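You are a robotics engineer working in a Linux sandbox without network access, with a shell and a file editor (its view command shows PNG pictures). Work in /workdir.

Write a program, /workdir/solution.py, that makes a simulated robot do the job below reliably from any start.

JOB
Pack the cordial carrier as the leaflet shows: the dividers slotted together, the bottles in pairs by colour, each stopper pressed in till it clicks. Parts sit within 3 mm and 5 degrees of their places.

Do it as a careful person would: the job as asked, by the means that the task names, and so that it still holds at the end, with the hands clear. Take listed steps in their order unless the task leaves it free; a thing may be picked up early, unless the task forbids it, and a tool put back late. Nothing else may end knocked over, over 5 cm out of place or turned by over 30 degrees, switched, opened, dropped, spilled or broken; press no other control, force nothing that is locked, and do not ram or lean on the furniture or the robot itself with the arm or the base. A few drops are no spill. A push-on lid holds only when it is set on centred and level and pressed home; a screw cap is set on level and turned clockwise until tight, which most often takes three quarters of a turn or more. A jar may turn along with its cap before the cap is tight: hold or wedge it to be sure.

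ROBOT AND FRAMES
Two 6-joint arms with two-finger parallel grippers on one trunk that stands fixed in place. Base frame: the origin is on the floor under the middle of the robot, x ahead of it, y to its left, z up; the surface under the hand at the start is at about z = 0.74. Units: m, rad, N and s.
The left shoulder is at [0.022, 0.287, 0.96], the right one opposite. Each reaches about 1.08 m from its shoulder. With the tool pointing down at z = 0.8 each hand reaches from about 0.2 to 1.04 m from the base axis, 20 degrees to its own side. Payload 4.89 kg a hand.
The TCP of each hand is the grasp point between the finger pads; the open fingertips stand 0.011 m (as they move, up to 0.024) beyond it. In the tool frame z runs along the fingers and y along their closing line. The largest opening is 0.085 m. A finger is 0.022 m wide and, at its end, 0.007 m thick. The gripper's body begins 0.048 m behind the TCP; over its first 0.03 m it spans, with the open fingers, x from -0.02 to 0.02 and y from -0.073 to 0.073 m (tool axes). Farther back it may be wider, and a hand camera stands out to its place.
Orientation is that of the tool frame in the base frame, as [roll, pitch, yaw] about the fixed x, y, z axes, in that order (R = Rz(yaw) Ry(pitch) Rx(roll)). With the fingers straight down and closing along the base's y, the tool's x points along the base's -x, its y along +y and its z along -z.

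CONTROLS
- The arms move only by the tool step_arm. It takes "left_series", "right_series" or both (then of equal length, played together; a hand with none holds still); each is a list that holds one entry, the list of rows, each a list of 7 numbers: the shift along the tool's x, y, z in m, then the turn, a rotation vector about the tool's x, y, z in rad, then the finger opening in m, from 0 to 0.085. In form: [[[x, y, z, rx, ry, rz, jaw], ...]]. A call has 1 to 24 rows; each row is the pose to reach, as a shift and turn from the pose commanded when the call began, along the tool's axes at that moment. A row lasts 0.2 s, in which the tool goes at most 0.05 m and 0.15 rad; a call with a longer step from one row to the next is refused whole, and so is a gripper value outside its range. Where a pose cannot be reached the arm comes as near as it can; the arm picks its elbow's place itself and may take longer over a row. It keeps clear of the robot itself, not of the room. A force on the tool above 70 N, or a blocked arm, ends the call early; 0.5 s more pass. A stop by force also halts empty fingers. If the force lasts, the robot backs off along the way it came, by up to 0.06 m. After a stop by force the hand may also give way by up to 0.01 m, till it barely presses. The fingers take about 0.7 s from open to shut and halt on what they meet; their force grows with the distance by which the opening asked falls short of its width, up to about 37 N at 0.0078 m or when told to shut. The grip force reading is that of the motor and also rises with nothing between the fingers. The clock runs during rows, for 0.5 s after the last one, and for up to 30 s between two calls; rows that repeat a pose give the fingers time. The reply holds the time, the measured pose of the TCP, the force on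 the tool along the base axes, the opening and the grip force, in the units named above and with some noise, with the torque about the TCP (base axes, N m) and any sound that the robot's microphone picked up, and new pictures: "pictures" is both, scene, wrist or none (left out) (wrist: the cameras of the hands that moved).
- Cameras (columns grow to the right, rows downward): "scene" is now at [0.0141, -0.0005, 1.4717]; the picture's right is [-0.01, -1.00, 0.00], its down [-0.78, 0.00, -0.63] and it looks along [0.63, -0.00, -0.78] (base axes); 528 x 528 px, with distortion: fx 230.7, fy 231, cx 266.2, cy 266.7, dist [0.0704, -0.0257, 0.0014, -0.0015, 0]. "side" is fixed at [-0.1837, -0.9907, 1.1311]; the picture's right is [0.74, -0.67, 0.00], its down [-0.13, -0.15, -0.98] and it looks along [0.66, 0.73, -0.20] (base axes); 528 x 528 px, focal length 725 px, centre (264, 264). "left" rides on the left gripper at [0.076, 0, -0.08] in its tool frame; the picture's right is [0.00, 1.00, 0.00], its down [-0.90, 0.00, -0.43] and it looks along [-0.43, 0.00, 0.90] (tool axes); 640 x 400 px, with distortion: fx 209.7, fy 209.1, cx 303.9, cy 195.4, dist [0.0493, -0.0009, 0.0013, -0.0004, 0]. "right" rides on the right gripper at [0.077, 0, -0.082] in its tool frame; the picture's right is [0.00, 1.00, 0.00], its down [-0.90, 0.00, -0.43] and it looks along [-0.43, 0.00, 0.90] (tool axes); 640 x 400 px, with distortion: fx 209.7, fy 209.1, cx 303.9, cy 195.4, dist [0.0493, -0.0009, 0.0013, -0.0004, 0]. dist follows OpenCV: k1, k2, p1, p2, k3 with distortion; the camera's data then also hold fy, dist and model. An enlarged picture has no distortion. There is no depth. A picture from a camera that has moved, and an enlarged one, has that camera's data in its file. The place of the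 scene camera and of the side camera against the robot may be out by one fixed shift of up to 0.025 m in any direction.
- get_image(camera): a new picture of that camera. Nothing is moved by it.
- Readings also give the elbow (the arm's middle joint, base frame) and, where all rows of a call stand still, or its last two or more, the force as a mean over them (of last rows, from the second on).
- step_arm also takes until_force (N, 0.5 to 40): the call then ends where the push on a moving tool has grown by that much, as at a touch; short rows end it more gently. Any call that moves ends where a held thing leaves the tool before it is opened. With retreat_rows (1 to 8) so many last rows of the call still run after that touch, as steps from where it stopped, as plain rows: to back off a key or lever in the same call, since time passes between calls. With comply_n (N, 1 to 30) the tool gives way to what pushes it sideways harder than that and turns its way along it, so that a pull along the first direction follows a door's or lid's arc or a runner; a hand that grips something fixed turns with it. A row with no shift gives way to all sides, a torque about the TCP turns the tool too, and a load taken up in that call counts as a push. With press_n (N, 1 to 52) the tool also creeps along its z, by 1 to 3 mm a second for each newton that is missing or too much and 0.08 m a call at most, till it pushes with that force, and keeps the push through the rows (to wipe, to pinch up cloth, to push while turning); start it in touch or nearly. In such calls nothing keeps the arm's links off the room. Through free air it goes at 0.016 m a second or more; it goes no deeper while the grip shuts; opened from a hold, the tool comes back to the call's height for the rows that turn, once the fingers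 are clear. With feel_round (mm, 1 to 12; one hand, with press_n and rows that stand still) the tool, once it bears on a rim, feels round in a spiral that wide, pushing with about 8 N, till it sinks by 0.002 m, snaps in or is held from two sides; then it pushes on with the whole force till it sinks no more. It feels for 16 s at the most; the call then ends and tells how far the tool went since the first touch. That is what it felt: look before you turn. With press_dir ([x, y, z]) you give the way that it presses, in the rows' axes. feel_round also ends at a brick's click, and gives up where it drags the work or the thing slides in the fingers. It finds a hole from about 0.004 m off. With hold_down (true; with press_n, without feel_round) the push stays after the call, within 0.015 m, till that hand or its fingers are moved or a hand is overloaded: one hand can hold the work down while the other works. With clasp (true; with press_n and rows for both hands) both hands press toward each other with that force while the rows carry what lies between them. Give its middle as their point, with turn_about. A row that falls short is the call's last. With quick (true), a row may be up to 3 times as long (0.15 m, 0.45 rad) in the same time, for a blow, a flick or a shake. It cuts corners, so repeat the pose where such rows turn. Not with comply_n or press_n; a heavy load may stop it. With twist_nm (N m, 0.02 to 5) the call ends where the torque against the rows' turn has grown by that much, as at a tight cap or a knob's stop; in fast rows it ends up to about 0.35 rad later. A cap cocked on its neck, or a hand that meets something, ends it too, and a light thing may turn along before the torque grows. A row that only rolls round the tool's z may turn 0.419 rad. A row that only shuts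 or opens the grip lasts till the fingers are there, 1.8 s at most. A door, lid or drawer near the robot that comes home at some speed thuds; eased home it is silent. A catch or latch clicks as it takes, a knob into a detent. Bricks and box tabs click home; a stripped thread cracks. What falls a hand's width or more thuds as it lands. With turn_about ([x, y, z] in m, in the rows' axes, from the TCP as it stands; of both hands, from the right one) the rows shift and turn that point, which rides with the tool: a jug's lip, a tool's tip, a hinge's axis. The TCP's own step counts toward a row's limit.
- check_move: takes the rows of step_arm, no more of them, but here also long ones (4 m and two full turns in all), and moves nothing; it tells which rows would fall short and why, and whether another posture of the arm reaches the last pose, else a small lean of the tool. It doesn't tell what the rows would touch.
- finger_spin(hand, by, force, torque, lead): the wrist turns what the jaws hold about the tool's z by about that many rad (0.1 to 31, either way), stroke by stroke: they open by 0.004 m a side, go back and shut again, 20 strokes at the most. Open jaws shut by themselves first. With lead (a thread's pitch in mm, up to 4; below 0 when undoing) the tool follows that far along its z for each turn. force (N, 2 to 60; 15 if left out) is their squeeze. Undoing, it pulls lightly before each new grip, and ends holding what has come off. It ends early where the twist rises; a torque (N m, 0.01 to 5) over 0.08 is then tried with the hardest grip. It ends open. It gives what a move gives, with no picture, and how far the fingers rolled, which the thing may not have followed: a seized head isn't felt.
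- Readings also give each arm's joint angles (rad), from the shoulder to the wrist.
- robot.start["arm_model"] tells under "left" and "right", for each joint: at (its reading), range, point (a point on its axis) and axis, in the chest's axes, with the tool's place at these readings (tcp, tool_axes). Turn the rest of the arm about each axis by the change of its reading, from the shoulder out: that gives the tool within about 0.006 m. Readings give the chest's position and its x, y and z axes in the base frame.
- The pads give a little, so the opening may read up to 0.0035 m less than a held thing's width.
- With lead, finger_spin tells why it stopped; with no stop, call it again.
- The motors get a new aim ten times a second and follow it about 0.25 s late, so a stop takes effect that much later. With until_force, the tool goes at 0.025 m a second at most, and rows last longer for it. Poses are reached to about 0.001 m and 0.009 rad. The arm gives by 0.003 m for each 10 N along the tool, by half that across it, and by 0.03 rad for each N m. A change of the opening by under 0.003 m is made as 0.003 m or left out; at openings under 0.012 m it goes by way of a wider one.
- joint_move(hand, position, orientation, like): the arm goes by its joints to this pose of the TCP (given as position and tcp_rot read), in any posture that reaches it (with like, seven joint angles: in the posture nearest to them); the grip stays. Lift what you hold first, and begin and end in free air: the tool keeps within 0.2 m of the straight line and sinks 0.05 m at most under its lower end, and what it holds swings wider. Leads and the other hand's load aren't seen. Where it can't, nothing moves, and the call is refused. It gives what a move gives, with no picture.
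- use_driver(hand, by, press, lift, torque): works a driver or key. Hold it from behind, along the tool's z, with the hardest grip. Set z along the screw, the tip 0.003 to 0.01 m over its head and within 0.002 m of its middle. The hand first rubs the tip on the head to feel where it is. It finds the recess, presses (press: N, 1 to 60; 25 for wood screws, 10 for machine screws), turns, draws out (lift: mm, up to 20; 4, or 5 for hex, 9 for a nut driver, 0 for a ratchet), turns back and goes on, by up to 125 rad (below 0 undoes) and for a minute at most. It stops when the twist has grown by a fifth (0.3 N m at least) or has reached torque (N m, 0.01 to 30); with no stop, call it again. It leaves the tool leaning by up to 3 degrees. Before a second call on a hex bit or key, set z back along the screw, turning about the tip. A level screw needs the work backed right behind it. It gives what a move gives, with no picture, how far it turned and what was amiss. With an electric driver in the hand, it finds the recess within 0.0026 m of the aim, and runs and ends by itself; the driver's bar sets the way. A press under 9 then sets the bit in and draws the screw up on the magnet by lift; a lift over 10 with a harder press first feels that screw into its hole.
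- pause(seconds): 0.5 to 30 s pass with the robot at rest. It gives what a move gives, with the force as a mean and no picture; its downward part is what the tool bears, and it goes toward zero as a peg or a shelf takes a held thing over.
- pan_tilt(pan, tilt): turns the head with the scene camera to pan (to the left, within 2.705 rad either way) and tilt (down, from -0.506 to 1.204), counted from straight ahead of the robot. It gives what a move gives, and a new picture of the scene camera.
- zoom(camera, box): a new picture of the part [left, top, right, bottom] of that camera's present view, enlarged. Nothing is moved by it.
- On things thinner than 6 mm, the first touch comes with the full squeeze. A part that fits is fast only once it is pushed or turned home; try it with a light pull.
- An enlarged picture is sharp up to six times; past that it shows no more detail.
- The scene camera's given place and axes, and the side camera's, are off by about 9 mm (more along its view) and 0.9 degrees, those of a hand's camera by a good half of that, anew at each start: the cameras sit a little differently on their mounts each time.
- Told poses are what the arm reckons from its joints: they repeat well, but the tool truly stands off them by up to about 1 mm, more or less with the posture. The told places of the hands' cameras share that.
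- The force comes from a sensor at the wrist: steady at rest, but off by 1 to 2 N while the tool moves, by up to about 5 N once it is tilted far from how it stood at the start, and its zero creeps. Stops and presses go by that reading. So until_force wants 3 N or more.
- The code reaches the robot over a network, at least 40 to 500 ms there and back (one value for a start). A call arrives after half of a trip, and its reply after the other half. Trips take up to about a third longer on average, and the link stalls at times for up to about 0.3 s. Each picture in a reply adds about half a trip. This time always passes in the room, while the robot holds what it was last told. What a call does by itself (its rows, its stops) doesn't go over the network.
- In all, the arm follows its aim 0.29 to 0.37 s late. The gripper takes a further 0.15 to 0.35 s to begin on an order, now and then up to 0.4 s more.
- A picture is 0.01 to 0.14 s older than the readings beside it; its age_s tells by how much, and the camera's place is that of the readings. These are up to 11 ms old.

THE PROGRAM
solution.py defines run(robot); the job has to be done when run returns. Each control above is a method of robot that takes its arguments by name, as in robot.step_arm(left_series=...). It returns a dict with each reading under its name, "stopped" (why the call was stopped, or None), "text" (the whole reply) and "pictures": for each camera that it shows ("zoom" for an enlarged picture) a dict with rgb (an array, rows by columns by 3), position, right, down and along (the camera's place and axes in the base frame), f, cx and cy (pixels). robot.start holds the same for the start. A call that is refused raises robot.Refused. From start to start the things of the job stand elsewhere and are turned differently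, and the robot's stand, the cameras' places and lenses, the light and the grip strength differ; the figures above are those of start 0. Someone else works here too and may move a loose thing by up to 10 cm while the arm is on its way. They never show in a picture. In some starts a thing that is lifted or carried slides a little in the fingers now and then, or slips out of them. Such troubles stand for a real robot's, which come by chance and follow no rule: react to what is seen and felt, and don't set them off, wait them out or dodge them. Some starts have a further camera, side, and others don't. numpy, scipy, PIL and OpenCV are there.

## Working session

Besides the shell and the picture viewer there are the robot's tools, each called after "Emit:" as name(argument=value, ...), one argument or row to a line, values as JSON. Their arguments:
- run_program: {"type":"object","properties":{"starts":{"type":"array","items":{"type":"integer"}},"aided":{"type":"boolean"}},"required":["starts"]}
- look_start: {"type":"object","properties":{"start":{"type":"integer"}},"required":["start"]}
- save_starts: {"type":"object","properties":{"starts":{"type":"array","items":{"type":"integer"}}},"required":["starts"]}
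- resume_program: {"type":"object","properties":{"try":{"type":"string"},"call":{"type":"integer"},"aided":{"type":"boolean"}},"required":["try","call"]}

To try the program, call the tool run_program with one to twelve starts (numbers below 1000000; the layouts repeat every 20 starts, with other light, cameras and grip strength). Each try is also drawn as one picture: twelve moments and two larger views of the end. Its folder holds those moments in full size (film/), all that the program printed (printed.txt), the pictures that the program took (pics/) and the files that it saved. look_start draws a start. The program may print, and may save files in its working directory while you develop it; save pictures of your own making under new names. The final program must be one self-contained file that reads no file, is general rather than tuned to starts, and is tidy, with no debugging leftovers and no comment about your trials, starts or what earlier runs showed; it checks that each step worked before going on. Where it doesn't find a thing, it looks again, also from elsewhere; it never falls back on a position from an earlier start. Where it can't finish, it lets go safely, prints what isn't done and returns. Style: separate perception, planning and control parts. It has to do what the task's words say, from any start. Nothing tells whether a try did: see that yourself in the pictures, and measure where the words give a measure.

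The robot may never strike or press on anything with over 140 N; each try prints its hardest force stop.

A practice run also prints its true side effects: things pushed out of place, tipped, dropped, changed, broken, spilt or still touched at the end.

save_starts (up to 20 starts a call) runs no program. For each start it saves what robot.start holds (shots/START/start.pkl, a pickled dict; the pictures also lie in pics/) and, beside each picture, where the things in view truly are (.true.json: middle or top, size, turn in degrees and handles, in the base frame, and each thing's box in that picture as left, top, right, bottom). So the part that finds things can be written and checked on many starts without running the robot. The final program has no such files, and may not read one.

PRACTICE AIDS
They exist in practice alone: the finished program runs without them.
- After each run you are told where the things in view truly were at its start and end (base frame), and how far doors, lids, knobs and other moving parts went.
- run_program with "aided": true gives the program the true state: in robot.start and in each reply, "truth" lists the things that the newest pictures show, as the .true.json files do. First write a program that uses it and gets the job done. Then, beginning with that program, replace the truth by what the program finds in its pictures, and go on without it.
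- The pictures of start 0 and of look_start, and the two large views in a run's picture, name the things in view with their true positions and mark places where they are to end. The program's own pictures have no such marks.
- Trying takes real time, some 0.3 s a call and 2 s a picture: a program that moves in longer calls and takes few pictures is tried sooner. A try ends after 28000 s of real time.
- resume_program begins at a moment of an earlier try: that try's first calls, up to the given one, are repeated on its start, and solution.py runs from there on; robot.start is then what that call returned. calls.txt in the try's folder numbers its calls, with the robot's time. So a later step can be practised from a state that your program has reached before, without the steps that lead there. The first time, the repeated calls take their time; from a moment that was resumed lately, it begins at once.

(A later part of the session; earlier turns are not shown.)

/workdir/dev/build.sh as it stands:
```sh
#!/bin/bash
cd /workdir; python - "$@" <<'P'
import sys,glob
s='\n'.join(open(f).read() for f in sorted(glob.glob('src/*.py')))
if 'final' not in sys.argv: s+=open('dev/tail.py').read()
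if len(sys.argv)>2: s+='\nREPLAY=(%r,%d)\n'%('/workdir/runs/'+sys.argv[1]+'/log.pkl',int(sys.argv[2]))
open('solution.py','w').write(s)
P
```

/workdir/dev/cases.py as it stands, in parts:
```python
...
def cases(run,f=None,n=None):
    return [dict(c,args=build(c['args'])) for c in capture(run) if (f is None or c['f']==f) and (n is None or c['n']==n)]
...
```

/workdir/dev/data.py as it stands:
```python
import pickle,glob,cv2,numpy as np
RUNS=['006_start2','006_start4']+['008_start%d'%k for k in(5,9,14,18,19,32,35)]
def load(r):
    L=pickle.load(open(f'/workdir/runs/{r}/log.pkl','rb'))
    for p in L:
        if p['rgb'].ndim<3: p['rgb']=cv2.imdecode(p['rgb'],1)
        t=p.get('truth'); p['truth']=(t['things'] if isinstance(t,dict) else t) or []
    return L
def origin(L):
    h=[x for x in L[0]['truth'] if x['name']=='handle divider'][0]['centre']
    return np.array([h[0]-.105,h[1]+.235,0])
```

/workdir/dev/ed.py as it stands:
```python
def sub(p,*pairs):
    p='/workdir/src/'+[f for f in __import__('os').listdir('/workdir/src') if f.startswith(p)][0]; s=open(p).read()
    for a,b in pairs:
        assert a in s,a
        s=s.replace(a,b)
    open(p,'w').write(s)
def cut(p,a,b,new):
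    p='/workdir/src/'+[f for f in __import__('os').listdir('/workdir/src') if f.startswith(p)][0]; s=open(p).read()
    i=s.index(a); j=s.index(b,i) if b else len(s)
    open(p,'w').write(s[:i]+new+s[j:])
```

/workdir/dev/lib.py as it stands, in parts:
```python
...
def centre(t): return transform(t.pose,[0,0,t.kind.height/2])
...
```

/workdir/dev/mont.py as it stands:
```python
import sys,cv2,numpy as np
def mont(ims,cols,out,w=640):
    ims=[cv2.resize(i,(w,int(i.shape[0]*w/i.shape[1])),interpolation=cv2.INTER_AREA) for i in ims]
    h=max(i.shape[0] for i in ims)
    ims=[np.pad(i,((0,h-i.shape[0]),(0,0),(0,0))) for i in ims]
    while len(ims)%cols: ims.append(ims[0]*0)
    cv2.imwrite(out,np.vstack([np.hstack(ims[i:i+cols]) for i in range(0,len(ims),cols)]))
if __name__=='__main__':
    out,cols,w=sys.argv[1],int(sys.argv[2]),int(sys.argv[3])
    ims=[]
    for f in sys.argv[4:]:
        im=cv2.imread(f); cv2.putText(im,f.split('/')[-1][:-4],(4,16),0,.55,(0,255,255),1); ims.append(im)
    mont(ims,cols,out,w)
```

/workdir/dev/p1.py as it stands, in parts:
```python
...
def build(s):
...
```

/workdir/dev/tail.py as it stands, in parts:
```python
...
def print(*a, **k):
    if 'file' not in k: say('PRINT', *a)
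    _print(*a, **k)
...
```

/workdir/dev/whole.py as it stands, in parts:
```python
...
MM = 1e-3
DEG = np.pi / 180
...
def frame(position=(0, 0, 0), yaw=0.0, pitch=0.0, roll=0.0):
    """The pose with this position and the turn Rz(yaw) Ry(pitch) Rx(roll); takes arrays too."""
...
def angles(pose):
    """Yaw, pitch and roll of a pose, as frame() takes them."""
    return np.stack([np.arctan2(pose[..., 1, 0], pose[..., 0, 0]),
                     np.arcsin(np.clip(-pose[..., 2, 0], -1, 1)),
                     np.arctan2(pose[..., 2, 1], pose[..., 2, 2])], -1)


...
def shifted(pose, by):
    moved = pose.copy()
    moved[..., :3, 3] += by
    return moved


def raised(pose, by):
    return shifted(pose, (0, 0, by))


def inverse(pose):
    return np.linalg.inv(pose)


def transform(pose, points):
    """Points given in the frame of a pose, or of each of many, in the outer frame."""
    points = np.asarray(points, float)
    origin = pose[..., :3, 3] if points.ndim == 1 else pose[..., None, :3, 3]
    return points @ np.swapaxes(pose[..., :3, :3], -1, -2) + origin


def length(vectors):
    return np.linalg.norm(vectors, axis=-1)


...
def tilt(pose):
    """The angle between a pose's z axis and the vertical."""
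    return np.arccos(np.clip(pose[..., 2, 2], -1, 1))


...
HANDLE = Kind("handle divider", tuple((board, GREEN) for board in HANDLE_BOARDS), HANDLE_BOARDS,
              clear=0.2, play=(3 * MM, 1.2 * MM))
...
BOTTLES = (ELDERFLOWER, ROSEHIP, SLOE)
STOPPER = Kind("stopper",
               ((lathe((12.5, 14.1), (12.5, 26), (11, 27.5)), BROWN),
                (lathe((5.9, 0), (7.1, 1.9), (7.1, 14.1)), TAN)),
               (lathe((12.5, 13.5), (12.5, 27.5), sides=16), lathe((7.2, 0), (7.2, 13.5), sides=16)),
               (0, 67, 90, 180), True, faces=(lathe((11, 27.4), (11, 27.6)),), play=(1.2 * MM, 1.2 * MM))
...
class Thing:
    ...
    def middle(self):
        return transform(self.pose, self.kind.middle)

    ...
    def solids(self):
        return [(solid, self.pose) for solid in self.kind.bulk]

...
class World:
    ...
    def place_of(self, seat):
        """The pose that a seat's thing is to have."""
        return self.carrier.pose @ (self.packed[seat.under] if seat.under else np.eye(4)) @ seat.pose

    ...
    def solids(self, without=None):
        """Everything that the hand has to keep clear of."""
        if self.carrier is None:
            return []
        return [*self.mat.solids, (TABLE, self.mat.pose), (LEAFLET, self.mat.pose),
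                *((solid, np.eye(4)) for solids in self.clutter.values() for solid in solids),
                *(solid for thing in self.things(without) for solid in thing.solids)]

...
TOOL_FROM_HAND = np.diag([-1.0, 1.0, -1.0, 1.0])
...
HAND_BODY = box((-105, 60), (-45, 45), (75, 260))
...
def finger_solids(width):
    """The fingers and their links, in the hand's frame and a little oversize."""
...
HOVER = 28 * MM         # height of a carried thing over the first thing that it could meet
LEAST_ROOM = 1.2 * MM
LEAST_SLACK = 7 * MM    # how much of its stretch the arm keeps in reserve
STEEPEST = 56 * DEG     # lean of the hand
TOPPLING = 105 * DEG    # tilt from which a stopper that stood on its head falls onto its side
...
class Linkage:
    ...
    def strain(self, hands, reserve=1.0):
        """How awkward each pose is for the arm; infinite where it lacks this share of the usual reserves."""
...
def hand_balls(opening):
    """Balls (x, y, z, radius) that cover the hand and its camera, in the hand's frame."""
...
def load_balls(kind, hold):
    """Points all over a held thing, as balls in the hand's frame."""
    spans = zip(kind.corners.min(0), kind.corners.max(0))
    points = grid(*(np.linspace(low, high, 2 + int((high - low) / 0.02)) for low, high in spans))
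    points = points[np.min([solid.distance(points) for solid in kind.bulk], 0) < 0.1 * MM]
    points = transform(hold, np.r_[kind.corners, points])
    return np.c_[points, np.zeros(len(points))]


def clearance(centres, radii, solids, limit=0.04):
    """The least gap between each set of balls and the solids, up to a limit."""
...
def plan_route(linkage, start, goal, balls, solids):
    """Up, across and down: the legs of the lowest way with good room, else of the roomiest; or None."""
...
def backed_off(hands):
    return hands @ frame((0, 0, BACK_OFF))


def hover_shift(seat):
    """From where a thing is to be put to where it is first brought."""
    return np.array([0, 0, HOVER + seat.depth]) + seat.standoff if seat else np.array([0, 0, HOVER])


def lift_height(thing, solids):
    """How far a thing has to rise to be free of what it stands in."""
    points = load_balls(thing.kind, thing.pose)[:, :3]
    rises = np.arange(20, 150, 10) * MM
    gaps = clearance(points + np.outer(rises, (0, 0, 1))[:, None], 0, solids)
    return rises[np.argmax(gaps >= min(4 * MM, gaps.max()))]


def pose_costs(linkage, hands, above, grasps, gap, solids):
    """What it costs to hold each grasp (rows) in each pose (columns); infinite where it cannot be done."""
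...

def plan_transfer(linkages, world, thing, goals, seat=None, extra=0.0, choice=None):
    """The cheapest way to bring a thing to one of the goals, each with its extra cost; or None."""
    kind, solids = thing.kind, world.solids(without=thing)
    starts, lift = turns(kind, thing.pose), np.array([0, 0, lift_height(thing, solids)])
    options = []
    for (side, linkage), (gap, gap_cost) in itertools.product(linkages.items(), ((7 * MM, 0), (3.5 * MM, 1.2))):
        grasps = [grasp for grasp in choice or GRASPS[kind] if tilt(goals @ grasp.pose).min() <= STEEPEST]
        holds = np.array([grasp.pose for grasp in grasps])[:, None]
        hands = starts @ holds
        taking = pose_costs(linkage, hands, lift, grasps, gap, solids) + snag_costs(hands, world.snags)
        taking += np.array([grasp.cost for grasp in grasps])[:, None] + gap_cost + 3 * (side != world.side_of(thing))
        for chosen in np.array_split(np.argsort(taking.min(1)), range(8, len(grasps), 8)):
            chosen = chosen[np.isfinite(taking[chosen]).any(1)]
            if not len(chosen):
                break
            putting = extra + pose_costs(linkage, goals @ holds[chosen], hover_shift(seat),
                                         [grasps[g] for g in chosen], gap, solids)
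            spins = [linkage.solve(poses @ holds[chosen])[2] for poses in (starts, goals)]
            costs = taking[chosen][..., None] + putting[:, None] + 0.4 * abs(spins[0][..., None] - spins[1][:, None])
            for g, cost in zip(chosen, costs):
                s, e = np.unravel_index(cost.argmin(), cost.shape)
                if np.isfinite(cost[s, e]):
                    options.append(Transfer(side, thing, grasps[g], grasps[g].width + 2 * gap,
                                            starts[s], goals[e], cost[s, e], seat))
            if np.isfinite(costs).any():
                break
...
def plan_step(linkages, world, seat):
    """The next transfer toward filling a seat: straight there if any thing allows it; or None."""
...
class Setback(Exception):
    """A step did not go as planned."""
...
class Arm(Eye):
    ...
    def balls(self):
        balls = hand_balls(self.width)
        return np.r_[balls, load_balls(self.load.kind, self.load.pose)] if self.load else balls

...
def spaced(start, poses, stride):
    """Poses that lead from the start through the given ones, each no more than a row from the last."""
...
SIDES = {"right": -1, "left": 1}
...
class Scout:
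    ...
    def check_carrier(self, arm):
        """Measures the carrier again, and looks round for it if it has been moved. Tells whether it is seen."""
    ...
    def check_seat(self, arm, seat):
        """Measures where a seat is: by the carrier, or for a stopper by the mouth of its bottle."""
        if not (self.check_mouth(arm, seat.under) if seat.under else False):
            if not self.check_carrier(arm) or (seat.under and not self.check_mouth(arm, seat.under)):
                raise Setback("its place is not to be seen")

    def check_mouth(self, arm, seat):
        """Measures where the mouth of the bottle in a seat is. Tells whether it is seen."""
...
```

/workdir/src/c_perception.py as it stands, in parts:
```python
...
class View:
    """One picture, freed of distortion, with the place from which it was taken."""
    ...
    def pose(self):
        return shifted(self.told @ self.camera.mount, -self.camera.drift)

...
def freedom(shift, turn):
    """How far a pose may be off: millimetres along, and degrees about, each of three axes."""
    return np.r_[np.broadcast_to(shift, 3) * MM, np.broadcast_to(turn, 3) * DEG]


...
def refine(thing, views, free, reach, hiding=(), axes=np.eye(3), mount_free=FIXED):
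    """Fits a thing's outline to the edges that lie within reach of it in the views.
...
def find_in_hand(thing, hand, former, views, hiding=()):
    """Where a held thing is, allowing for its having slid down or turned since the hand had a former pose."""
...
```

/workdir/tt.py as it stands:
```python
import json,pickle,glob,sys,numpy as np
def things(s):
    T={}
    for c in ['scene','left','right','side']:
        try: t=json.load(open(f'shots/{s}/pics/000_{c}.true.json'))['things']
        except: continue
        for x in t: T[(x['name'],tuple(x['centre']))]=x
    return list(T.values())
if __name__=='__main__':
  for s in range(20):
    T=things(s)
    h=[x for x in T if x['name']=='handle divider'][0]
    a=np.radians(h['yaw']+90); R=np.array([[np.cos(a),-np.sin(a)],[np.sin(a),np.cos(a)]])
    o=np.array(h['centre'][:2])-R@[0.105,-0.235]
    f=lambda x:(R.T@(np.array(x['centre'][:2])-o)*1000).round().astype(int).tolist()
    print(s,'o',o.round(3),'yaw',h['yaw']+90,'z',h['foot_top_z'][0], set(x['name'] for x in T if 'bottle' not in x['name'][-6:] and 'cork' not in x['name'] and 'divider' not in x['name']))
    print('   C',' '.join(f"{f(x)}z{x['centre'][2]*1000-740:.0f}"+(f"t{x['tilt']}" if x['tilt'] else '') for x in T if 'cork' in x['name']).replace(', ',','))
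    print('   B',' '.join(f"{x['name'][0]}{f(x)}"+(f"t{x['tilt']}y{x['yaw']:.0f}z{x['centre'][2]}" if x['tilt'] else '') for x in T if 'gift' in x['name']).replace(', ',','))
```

```bash
cd /workdir/dev && cat > p6.py <<'E'
from lib import *
import p1
def fine(start,legs,linkage,balls,solids):
    P=[start]
    for leg in legs: P+=list(leg[::-2][::-1])
    path=np.array(spaced(P[0],P[1:],0.003))
    return clearance(transform(path,balls[:,:3]),balls[:,3],solids).min()
for s in map(int,sys.argv[1:]):
    w,L=p1.build(s); out=[]
    w.loose=[t if not t.kind.glass or tilt(t.pose)<.1 else Thing(t.kind,frame((*t.middle[:2],.751))) for t in w.loose]
    for step in w.steps[:5]:
        for seat in step:
            p=plan_step(L,w,seat)
            if not p or not p.seat: out.append('NONE'); w.packed[seat]=seat.pose; continue
            w.loose.remove(p.thing); hold=p.grasp.pose; res=[]
            if seat.kind.glass:
                lk=L[p.side]; b=lambda h:np.r_[hand_balls(p.grasp.width),load_balls(seat.kind,inverse(h))]
                hov=shifted(p.goal,hover_shift(seat)); r=plan_route(lk,raised(p.start@hold,.02),hov@hold,b(hold),w.solids()); top=np.concatenate(r[:2])[-1]
                for d in (-2,0,2):
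                    h2=frame(pitch=d*DEG)@hold; r=plan_route(lk,top,hov@h2,b(h2),w.solids())
                    res.append('X' if r is None else '%.0f'%(1000*fine(top,r,lk,np.c_[load_balls(seat.kind,inverse(h2))[:,:3],np.zeros(len(load_balls(seat.kind,hold)))],w.solids())))
                out.append('%s%s %d/%d [%s]'%(seat.name[0],seat.name.split()[1][0],*np.round(angles(p.goal@hold)[:2]/DEG),' '.join(res)))
            w.packed[seat]=inverse(w.carrier.pose)@p.goal
    print(s,w.carrier.pose[:2,3],' | '.join(out),flush=True)
E
(OMP_NUM_THREADS=1 timeout 560 python p6.py 0 1 2 3 4 5 6 7 8 9 > a.txt 2>&1 &  OMP_NUM_THREADS=1 timeout 560 python p6.py 10 11 12 13 14 15 16 17 18 19 > b.txt 2>&1; wait); cat a.txt b.txt
```

```text
0 [ 0.67 -0.05] fy 0/0 [9 9 9] | ny -30/0 [9 9 9] | fr 0/0 [9 9 9] | nr 0/0 [9 9 9] | fp -30/0 [9 9 9] | np 0/0 [9 9 9]
1 [ 0.82 -0.05] fy 0/-8 [9 9 5] | ny -15/0 [10 10 10] | fr 0/-16 [9 9 6] | nr 0/-8 [9 9 9] | fp -30/-16 [9 3 X] | np 0/-8 [9 9 9]
2 [ 0.72 -0.05] fy 0/0 [9 9 9] | ny -15/0 [10 10 10] | fr 0/0 [9 9 9] | nr 0/0 [9 9 9] | fp -30/-8 [9 9 9] | np 0/0 [9 9 9]
3 [0.62 0.05] fy 0/0 [9 9 9] | ny -15/0 [10 10 10] | fr 0/0 [9 9 9] | nr 0/0 [9 9 9] | fp -30/0 [9 9 9] | np 0/0 [9 9 9]
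4 [ 0.62 -0.1 ] fy 0/0 [9 9 9] | ny -30/0 [9 9 9] | fr 0/0 [9 9 9] | nr 0/0 [9 9 9] | fp -30/0 [9 9 9] | np 0/0 [9 9 9]
5 [0.72 0.  ] fy 0/0 [9 9 9] | ny -15/0 [10 10 10] | fr 0/0 [9 9 9] | nr 0/0 [9 9 9] | fp -30/0 [9 9 9] | np 0/0 [9 9 9]
6 [0.67 0.  ] fy 0/0 [9 9 9] | ny -30/0 [9 9 9] | fr 0/0 [9 9 9] | nr 0/0 [9 9 9] | fp -30/0 [9 9 9] | np 0/0 [9 9 9]
7 [ 0.67 -0.05] fy 0/0 [9 9 9] | ny -30/0 [9 9 9] | fr 0/0 [9 9 9] | nr 0/0 [9 9 9] | fp -30/0 [9 9 9] | np 0/0 [9 9 9]
8 [0.62 0.1 ] fy 0/0 [9 9 9] | ny -15/0 [10 10 10] | fr 0/0 [9 9 9] | nr 0/0 [9 9 9] | fp -15/0 [10 10 10] | np 0/0 [9 9 9]
9 [0.77 0.05] fy 0/0 [9 9 9] | ny -15/0 [10 10 10] | fr 0/0 [9 9 9] | nr 0/0 [9 9 9] | fp -15/0 [10 10 5] | np 0/0 [9 9 9]
10 [0.72 0.05] fy 0/0 [9 9 9] | ny -15/0 [10 10 10] | fr 0/0 [9 9 9] | nr 0/0 [9 9 9] | fp -30/0 [9 9 9] | np 0/0 [9 9 9]
11 [ 0.77 -0.1 ] fy 0/-8 [9 9 9] | ny -15/0 [10 10 10] | fr 0/-8 [8 2 X] | nr 0/0 [9 9 9] | fp -30/-16 [9 8 2] | np 0/-8 [9 9 9]
12 [ 0.77 -0.05] fy 0/0 [9 9 8] | ny -30/0 [9 9 9] | fr 0/-8 [9 9 9] | nr 0/0 [9 9 9] | fp -30/-8 [9 6 X] | np 0/0 [9 9 9]
13 [0.67 0.  ] fy 0/0 [9 9 9] | ny -15/0 [10 10 10] | fr 0/0 [9 9 9] | nr 0/0 [9 9 9] | fp -30/0 [9 9 9] | np 0/0 [9 9 9]
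14 [0.82 0.  ] fy 15/-8 [10 10 10] | ny -15/0 [10 10 10] | fr 0/-8 [9 8 1] | nr 0/0 [9 9 9] | fp -30/-16 [9 9 9] | np 0/-8 [9 9 9]
15 [0.77 0.  ] fy 0/0 [9 9 9] | ny -15/0 [10 10 10] | fr 0/0 [9 9 5] | nr 0/0 [9 9 9] | fp -30/-8 [9 9 9] | np 0/0 [9 9 9]
16 [0.72 0.  ] fy 0/0 [9 9 9] | ny -15/0 [10 10 10] | fr 0/0 [9 9 9] | nr 0/0 [9 9 9] | fp -30/0 [9 9 9] | np 0/0 [9 9 9]
17 [0.72 0.  ] fy 0/0 [9 9 9] | ny -15/0 [10 10 10] | fr 0/0 [9 9 9] | nr 0/0 [9 9 9] | fp -30/0 [9 9 9] | np 0/0 [9 9 9]
18 [0.62 0.1 ] fy 0/0 [9 9 9] | ny -15/0 [10 10 10] | fr 0/0 [9 9 9] | nr 0/0 [9 9 9] | fp -15/0 [10 10 10] | np 0/0 [9 9 9]
19 [0.82 0.  ] fy 15/-8 [10 10 10] | ny -15/0 [10 10 10] | fr 0/-8 [9 7 1] | nr 0/0 [9 9 9] | fp -30/-16 [9 9 9] | np 0/-8 [9 9 9]
```

```bash
cd /workdir/dev && python - <<'E'
from ed import *
sub('d',
('''LEAST_ROOM = 1.2 * MM
''','''LEAST_ROOM = 1.2 * MM
LOAD_DOUBT = 4 * MM     # by how much a held thing may hang elsewhere than it is thought to
'''),
('return np.c_[points, np.zeros(len(points))]','return np.c_[points, np.full(len(points), LOAD_DOUBT)]'),
('''def plan_transfer(linkages''','''def descent_costs(linkage, hands, seat):
    """What it costs if the arm has little stretch to spare for bringing a bottle straight down past the handle."""
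    if seat is None or seat.kind not in BOTTLES:
        return 0
    return np.minimum(linkage.strain(raised(hands, HANDLE.height + HOVER)), 4)


def plan_transfer(linkages'''),
('''            putting = extra + pose_costs(linkage, goals @ holds[chosen], hover_shift(seat),
                                         [grasps[g] for g in chosen], gap, solids)
''','''            ends = goals @ holds[chosen]
            putting = pose_costs(linkage, ends, hover_shift(seat), [grasps[g] for g in chosen], gap, solids)
            putting += extra + descent_costs(linkage, ends, seat)
'''))
E
(OMP_NUM_THREADS=1 timeout 560 python p6.py 0 1 2 5 9 10 11 > a.txt 2>&1 &  OMP_NUM_THREADS=1 timeout 560 python p6.py 12 14 15 16 19 4 8 > b.txt 2>&1; wait); cat a.txt b.txt; cat cases.py
```

```text
0 [ 0.67 -0.05] fy 0/0 [9 9 9] | ny -30/0 [9 9 9] | fr 0/0 [9 9 9] | nr 0/0 [9 9 9] | fp -30/0 [9 9 9] | np 0/0 [9 9 9]
1 [ 0.82 -0.05] fy 15/-16 [10 10 10] | ny -15/-8 [10 10 10] | fr 0/-16 [9 9 6] | nr 0/-8 [9 9 9] | fp -30/-24 [9 9 9] | np 0/-16 [9 9 9]
2 [ 0.72 -0.05] fy 0/0 [9 9 9] | ny -15/0 [10 10 10] | fr 0/0 [9 9 9] | nr 0/0 [9 9 9] | fp -30/-8 [9 9 9] | np 0/0 [9 9 9]
5 [0.72 0.  ] fy 0/0 [9 9 9] | ny -15/0 [10 10 10] | fr 0/0 [9 9 9] | nr 0/0 [9 9 9] | fp -30/-8 [9 9 9] | np 0/0 [9 9 9]
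9 [0.77 0.05] fy 0/0 [9 9 9] | ny -15/0 [10 10 10] | fr 0/0 [9 9 9] | nr 0/0 [9 9 9] | fp -15/-8 [10 10 10] | np 0/0 [9 9 9]
10 [0.72 0.05] fy 0/0 [9 9 9] | ny -15/0 [10 10 10] | fr 0/0 [9 9 9] | nr 0/0 [9 9 9] | fp -30/0 [9 9 9] | np 0/0 [9 9 9]
11 [ 0.77 -0.1 ] fy 0/-8 [9 9 9] | ny -30/0 [9 9 9] | fr 0/-16 [9 9 9] | nr 0/-8 [9 9 9] | fp -30/-24 [9 9 9] | np 0/-16 [9 9 9]
12 [ 0.77 -0.05] fy 0/-8 [9 9 9] | ny -30/0 [9 9 9] | fr 0/-8 [9 9 9] | nr 0/0 [9 9 9] | fp -30/-16 [9 9 9] | np 0/-8 [9 9 9]
14 [0.82 0.  ] fy 0/-8 [9 9 9] | ny -15/0 [10 10 10] | fr 0/-16 [9 9 9] | nr 0/-8 [9 9 9] | fp -30/-16 [9 9 9] | np 0/-8 [9 9 9]
15 [0.77 0.  ] fy 0/0 [9 9 9] | ny -15/0 [10 10 10] | fr 0/-8 [9 9 9] | nr 0/0 [9 9 9] | fp -30/-16 [9 9 9] | np 0/0 [9 9 9]
16 [0.72 0.  ] fy 0/0 [9 9 9] | ny -15/0 [10 10 10] | fr 0/0 [9 9 9] | nr 0/0 [9 9 9] | fp -30/-8 [9 9 9] | np 0/0 [9 9 9]
19 [0.82 0.  ] fy 0/-8 [9 9 9] | ny -15/0 [10 10 10] | fr 0/-16 [9 9 9] | nr 0/-8 [9 9 9] | fp -30/-16 [9 9 9] | np 0/-8 [9 9 9]
4 [ 0.62 -0.1 ] fy 0/0 [9 9 9] | ny -30/0 [9 9 9] | fr 0/0 [9 9 9] | nr 0/0 [9 9 9] | fp -30/0 [9 9 9] | np 0/0 [9 9 9]
8 [0.62 0.1 ] fy 0/0 [9 9 9] | ny -15/0 [10 10 10] | fr 0/0 [9 9 9] | nr 0/0 [9 9 9] | fp -15/0 [10 10 10] | np 0/0 [9 9 9]
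"""replay a run with its own solution.py, capture perception inputs in plain form"""
import sys,os,pickle,importlib.util,cv2,numpy as np
def capture(run):
    d='/workdir/runs/'+run; out=d+'/cases.pkl'
    if os.path.exists(out): return pickle.load(open(out,'rb'))
    os.makedirs('/tmp/rp%d'%os.getpid(),exist_ok=True); cwd=os.getcwd(); os.chdir('/tmp/rp%d'%os.getpid())
    sp=importlib.util.spec_from_file_location('sol',d+'/solution.py'); S=importlib.util.module_from_spec(sp); sys.modules['sol']=S; sp.loader.exec_module(S)
    C=[]; memo={}
    def plain(x):
        if isinstance(x,S.View):
            k=x.__dict__.get('_png')
            if k is None: k=x._png=cv2.imencode('.png',x.rgb)[1]
            return ('V',k,x.focal,x.centre,x.told,dict(vars(x.camera)),plain(x.fingers))
        if isinstance(x,S.Solid): return ('S',x.corners)
        if isinstance(x,S.Kind): return ('K',x.name)
        if isinstance(x,S.Thing): return ('T',x.kind.name,x.pose,x.score)
        if isinstance(x,S.World): return ('W',plain(x.mat),plain(x.carrier),plain(x.loose),{s.name:p for s,p in x.packed.items()},{k:plain(v) for k,v in x.clutter.items()})
        if isinstance(x,S.Seat): return ('E',x.name)
        if isinstance(x,(list,tuple)): return [plain(y) for y in x]
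        if isinstance(x,dict): return None
        return x
    depth=[0]
    for name in 'recognise find_again find_in_hand search find_clutter find_carrier plan_step refine'.split():
        def mk(name,f):
            def g(*a,**k):
                if not depth[0]: C.append(dict(f=name,n=len(S._LOG),args=plain(a),truth=S._T[0]))
                depth[0]+=1
                try: return f(*a,**k)
                finally: depth[0]-=1
            return g
        setattr(S,name,mk(name,getattr(S,name)))
    S.REPLAY=(d+'/log.pkl',None); S.run(None); os.chdir(cwd)
    pickle.dump(C,open(out,'wb')); return C
def build(x):
    import whole as W
    K={k.name:k for k in(W.MAT,W.CARRIER,W.SHORT,W.HANDLE,W.STOPPER,*W.BOTTLES)}; seats={s.name:s for st in SEATS() for s in st}
    if isinstance(x,list): return [build(y) for y in x]
    if not isinstance(x,tuple): return x
    if x[0]=='S': return W.Solid(x[1]*1000)
    if x[0]=='K': return K[x[1]]
    if x[0]=='E': return seats[x[1]]
    if x[0]=='T': return W.Thing(K[x[1]],x[2],x[3])
    if x[0]=='W':
        w=W.World(); w.steps=SEATS(); w.seats=list(seats.values()); w.mat,w.carrier,w.loose=map(build,x[1:4]); w.packed={seats[k]:v for k,v in x[4].items()}; w.clutter={k:build(v) for k,v in x[5].items()}; return w
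    v=W.View.__new__(W.View); v.rgb=cv2.imdecode(x[1],1); v.focal,v.centre,v.told=x[2:5]; v.camera=W.Camera(**x[5]); v.fingers=build(x[6]); v.blurred={}; return v
_S=[]
def SEATS():
    import whole as W
    if not _S: _S.extend(W.leaflet())
    return _S
def cases(run,f=None,n=None):
    return [dict(c,args=build(c['args'])) for c in capture(run) if (f is None or c['f']==f) and (n is None or c['n']==n)]
if __name__=='__main__':
    for r in sys.argv[1:]: print(r,len(capture(r)))
```

```bash
cd /workdir/dev && cat > p7.py <<'E'
from lib import *
import p1
def fine(start,legs,balls,solids):
    P=[start]
    for leg in legs: P+=list(leg[::-2][::-1])
    path=np.array(spaced(P[0],P[1:],0.003)); g=clearance(transform(path,balls[:,:3]),balls[:,3],solids)
    return g.min()*1000,min(g[0],g[-1])*1000
for s in map(int,sys.argv[1:]):
    w,L=p1.build(s); out=[]; last={h:frame((0.4,0.56*SIDES[h],1.08)) for h in SIDES}; t0=time.time()
    for seat in w.seats:
        for k in range(4):
            p=plan_step(L,w,seat)
            if not p: out.append('NONE:'+seat.name); w.packed[seat]=inverse(w.carrier.pose)@w.place_of(seat); break
            lk=L[p.side]; hold=p.grasp.pose; kind=seat.kind; tag=seat.name[:3]+kind.name[:2]+('' if p.seat else '*')
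            hb=hand_balls(p.opening); r=plan_route(lk,last[p.side],backed_off(p.start@hold),hb,w.solids())
            if r is None: out.append(tag+' noapproach')
            else:
                g,e=fine(last[p.side],r,hb,w.solids())
                if g<min(5,e-1): out.append('%s approach %.0f/%.0f'%(tag,g,e))
            w.loose.remove(p.thing); a=raised(p.start@hold,lift_height(Thing(kind,p.start),w.solids())); hov=shifted(p.goal,hover_shift(p.seat))
            b=lambda h:np.r_[hand_balls(p.grasp.width),load_balls(kind,inverse(h))]
            z=lambda h:np.r_[hand_balls(p.grasp.width),load_balls(kind,inverse(h))*(1,1,1,0)]
            r=plan_route(lk,a,hov@hold,b(hold),w.solids()); g,e=fine(a,r,z(hold),w.solids()); top=np.concatenate([a[None],*r[:2]])[-1]
            if g<min(7,e-1): out.append('%s carry %.0f/%.0f'%(tag,g,e))
            for d in (-3,3):
                h2=frame(pitch=d*DEG)@hold; r=plan_route(lk,top,hov@h2,b(h2),w.solids())
                if r is None: out.append('%s X%d'%(tag,d)); continue
                g,e=fine(top,r,z(h2),w.solids())
                if g<min(7,e-1): out.append('%s down%d %.0f/%.0f'%(tag,d,g,e))
            last[p.side]=backed_off(p.goal@hold)
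            if p.seat: w.packed[seat]=inverse(w.carrier.pose)@p.goal; break
            w.loose.append(Thing(kind,p.goal))
    print(s,w.carrier.pose[:2,3],'%.0fs'%(time.time()-t0),' | '.join(out),flush=True)
E
(OMP_NUM_THREADS=1 timeout 570 python p7.py 1 14 19 11 12 0 2 3 4 5 > a.txt 2>&1 &  OMP_NUM_THREADS=1 timeout 570 python p7.py 9 15 18 6 7 8 10 13 16 17 > b.txt 2>&1; wait); cat a.txt b.txt
```

```text
1 [ 0.82 -0.05] 22s farre X3
14 [0.82 0.  ] 17s 
19 [0.82 0.  ] 29s 
11 [ 0.77 -0.1 ] 29s 
12 [ 0.77 -0.05] 34s farre down3 7/9
0 [ 0.67 -0.05] 35s 
2 [ 0.72 -0.05] 32s 
3 [0.62 0.05] 32s 
4 [ 0.62 -0.1 ] 34s 
5 [0.72 0.  ] 13s 
9 [0.77 0.05] 26s NONE:stopper of the near purple bottle
15 [0.77 0.  ] 18s 
18 [0.62 0.1 ] 24s 
6 [0.67 0.  ] 35s 
7 [ 0.67 -0.05] 35s 
8 [0.62 0.1 ] 34s 
10 [0.72 0.05] 39s 
13 [0.67 0.  ] 29s 
16 [0.72 0.  ] 36s 
17 [0.72 0.  ] 33s 
```

```bash
cd /workdir/dev && cat > p8.py <<'E'
from lib import *
import p1, whole
for doubt in (0,4):
    whole.LOAD_DOUBT=doubt*MM
    w,L=p1.build(9); out=[]
    for seat in w.seats:
        for k in range(4):
            p=plan_step(L,w,seat)
            if not p:
                out.append('NONE '+str([((t.middle*1000).round(),(angles(t.pose)/DEG).round()) for t in w.loose])+str(w.mat.pose[:3,3])); break
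            w.loose.remove(p.thing)
            if seat.kind is STOPPER: out.append('%s%s %.0f'%(p.side[0],'' if p.seat else '*',p.cost))
            if p.seat: w.packed[seat]=inverse(w.carrier.pose)@p.goal; break
            w.loose.append(Thing(seat.kind,p.goal))
    print(doubt,out)
E
OMP_NUM_THREADS=1 timeout 500 python p8.py; cd ..; python - <<'E'
from tt import things
for x in things(9):
    if 'cork' in x['name']: print(x['centre'],x['yaw'],x['tilt'])
E
grep -h "plan_step stopper" runs/025_start*9/log.txt runs/02[0-4]_start{9,29,49,69}/log.txt 2>/dev/null | cut -c1-140 | head -24
```

```text
0 ['r 1', 'r 1', 'r 2', 'r 2', 'r 2', 'NONE [(array([ 637., -290.,  753.]), array([ 167.,   73., -180.]))][0.79 0.05 0.75]']
4 ['r 1', 'r 1', 'r 2', 'r 2', 'r 2', 'NONE [(array([ 637., -290.,  753.]), array([ 167.,   73., -180.]))][0.79 0.05 0.75]']
[0.63, -0.288, 0.755] 77.0 107
[0.629, -0.232, 0.754] -139.0 0
[0.74, -0.299, 0.769] -90.0 0
[0.74, -0.241, 0.769] -90.0 0
[0.844, -0.334, 0.765] 121.0 0
[0.798, -0.241, 0.769] -90.0 0
370 609 plan_step stopper of the far yellow bottle right [15.0,-10.0,0.0]>[45.0,-10.0,0.0] cost 0.7 (8s)
406 683 plan_step stopper of the far red bottle right [-0.0,-10.0,0.0]>[0.0,-10.0,0.0] cost 1.1 (7s)
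438 745 plan_step stopper of the far purple bottle right [-14.0,-0.0,0.0]>[1.0,-0.0,0.0] cost 1.6 (5s)
474 808 plan_step stopper of the near yellow bottle right [-1.0,-0.0,0.0]>[16.0,-0.0,0.0] cost 2.8 (4s)
510 870 plan_step stopper of the near red bottle right [-15.0,-0.0,0.0]>[15.0,-0.0,0.0] cost 2.3 
547 934 plan_step stopper of the near purple bottle right DETOUR [-18.0,-25.0,0.0]>[60.0,-10.0,0.0] cost 11.1 
577 987 plan_step stopper of the near purple bottle left [-120.0,41.0,0.0]>[0.0,-50.0,0.0] cost 10.0 
395 760 plan_step stopper of the far yellow bottle right [-0.0,-10.0,0.0]>[29.0,-10.0,0.0] cost 0.7 (9s)
429 841 plan_step stopper of the far red bottle right [-0.0,-10.0,0.0]>[-1.0,-10.0,0.0] cost 1.4 (7s)
464 915 plan_step stopper of the far purple bottle right [-89.0,-0.0,0.0]>[-16.0,-0.0,0.0] cost 1.2 (6s)
499 987 plan_step stopper of the near yellow bottle right [-12.0,-0.0,0.0]>[14.0,-0.0,0.0] cost 2.8 (5s)
534 1059 plan_step stopper of the near red bottle right [-14.0,-0.0,0.0]>[-1.0,-0.0,0.0] cost 1.7 (3s)
569 1128 plan_step stopper of the near purple bottle right [2.0,-0.0,0.0]>[14.0,-0.0,0.0] cost 1.8 
392 682 plan_step stopper of the far yellow bottle right [14.0,-10.0,0.0]>[45.0,-10.0,0.0] cost 0.7 (7s)
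434 766 plan_step stopper of the far red bottle right [-1.0,-10.0,0.0]>[0.0,-10.0,0.0] cost 1.1 (8s)
473 841 plan_step stopper of the far purple bottle right [-13.0,-0.0,0.0]>[0.0,-0.0,0.0] cost 1.7 (5s)
514 913 plan_step stopper of the near yellow bottle right [-28.0,-0.0,0.0]>[0.0,-0.0,0.0] cost 2.7 (3s)
552 980 plan_step stopper of the near red bottle right [-27.0,-0.0,0.0]>[-0.0,-0.0,0.0] cost 2.1 
587 1043 plan_step stopper of the near purple bottle right DETOUR [-18.0,-25.0,0.0]>[60.0,-10.0,0.0] cost 11.0 
622 1107 plan_step stopper of the near purple bottle left [-120.0,40.0,0.0]>[-15.0,-50.0,0.0] cost 9.6 
642 1151 plan_step stopper of the near purple bottle left DETOUR [79.0,14.0,0.0]>[30.0,-10.0,0.0] cost 5.9 
671 1204 plan_step stopper of the near purple bottle left [-150.0,40.0,0.0]>[-15.0,-50.0,0.0] cost 10.3 
```

```bash
cd /workdir/dev && cat > k1.py <<'E'
from lib import *
import cases as C, pickle, json
c=[c for c in C.cases('031_start214','find_in_hand') if c['n']==273][0]
thing,hand,former,views,hiding=c['args']
m=pickle.load(open('/tmp/m.pkl','rb'))
def load(k,like):
    f='/workdir/runs/030_start214/'+m[k][1]; j=json.load(open(f[:-4]+'.json')); j['rgb']=cv2.imread(f)[...,::-1].copy(); return View(j,like.camera,[])
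H=frame(np.array([0.8537,0.0022,0.9735])-views[0].camera.drift,-3.123,0.107,-3.14)@TOOL_FROM_HAND
V=[load(283,views[0]),load(284,views[1])]
V[0].fingers=[(s,H) for s in finger_solids(.022)]; V[1].fingers=V[0].fingers+[(HAND_BODY,H)]
t=Thing(thing.kind,frame((H[0,3]+.001,H[1,3],H[2,3]-.121)))
t0=time.time(); r=find_in_hand(t,H,H,V,hiding); print('narrow',r.score,centre(r)*1000,tilt(r.pose)/DEG,time.time()-t0)
for d in range(-48,49,4):
    g=Thing(t.kind,H@frame(pitch=d*DEG)@inverse(H)@t.pose); r=refine(g,V,freedom((0.7,0.7,1.5),(0.5,1.5,0.7)),2*MM,hiding,H[:3,:3]); print(d,'%.2f'%r.score,(centre(r)*1000).round(),round(tilt(r.pose)/DEG),end=' | ')
E
OMP_NUM_THREADS=1 timeout 500 python k1.py; cd ..; echo; grep -h "find_in_hand" runs/02[5-9]_*/log.txt runs/031*/log.txt | awk '{k=$4; s=($5=="bo"||$5=="d")?$6:$5; print k,s}' | python -c "
import sys,numpy as np,collections
D=collections.defaultdict(list)
for l in sys.stdin:
    k,s=l.split(); D[k].append(float(s))
for k,v in D.items(): print(k,len(v),np.percentile(v,[0,1,5,50]).round(2))"
```

```text
narrow 0.5341244943226731 [856.45   3.49 916.06] 0.9842242247035466 1.5139000415802002
-48 0.40 [902.   5. 933.] 48 | -44 0.37 [899.   5. 931.] 44 | -40 0.36 [896.   5. 927.] 39 | -36 0.38 [893.   4. 925.] 36 | -32 0.39 [889.   5. 923.] 31 | -28 0.38 [885.   5. 920.] 29 | -24 0.39 [881.   4. 917.] 24 | -20 0.43 [877.   3. 916.] 20 | -16 0.41 [873.   4. 915.] 16 | -12 0.42 [869.   4. 914.] 12 | -8 0.45 [865.   4. 912.] 8 | -4 0.51 [861.   3. 913.] 3 | 0 0.51 [856.   3. 913.] 1 | 4 0.52 [852.   3. 912.] 3 | 8 0.53 [847.   3. 913.] 7 | 12 0.49 [843.   3. 913.] 11 | 16 0.42 [839.   4. 914.] 16 | 20 0.44 [836.   4. 914.] 20 | 24 0.42 [830.   4. 917.] 24 | 28 0.40 [827.   4. 918.] 28 | 32 0.38 [823.   3. 921.] 32 | 36 0.37 [820.   3.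 923.] 36 | 40 0.37 [816.   3. 925.] 41 | 44 0.38 [813.   3. 927.] 44 | 48 0.37 [810.   3. 931.] 48 | 
short 55 [0.73 0.73 0.74 0.83]
handle 56 [0.62 0.63 0.63 0.71]
yellow 116 [0.55 0.56 0.64 0.73]
red 108 [0.63 0.63 0.65 0.7 ]
purple 114 [0.54 0.56 0.6  0.69]
stoppe 415 [0.32 0.49 0.57 0.78]
```

```bash
cd /workdir/dev && python - <<'E'
from ed import *
sub('f',
('''        if not (self.check_mouth(arm, seat.under) if seat.under else False):
            if not self.check_carrier(arm) or (seat.under and not self.check_mouth(arm, seat.under)):
                raise Setback("its place is not to be seen")
''','''        expected = self.world.place_of(seat)
        if not (seat.under and self.check_mouth(arm, seat.under)):
            if not self.check_carrier(arm) or (seat.under and not self.check_mouth(arm, seat.under)):
                raise Setback("its place is not to be seen")
        if length((self.world.place_of(seat) - expected)[:3, 3]) > 10 * MM:
            raise Setback("its place has moved from under the hand")
'''))
E
cd .. && bash dev/build.sh && awk 'length>120' src/*.py | wc -l
```

```text
0
```

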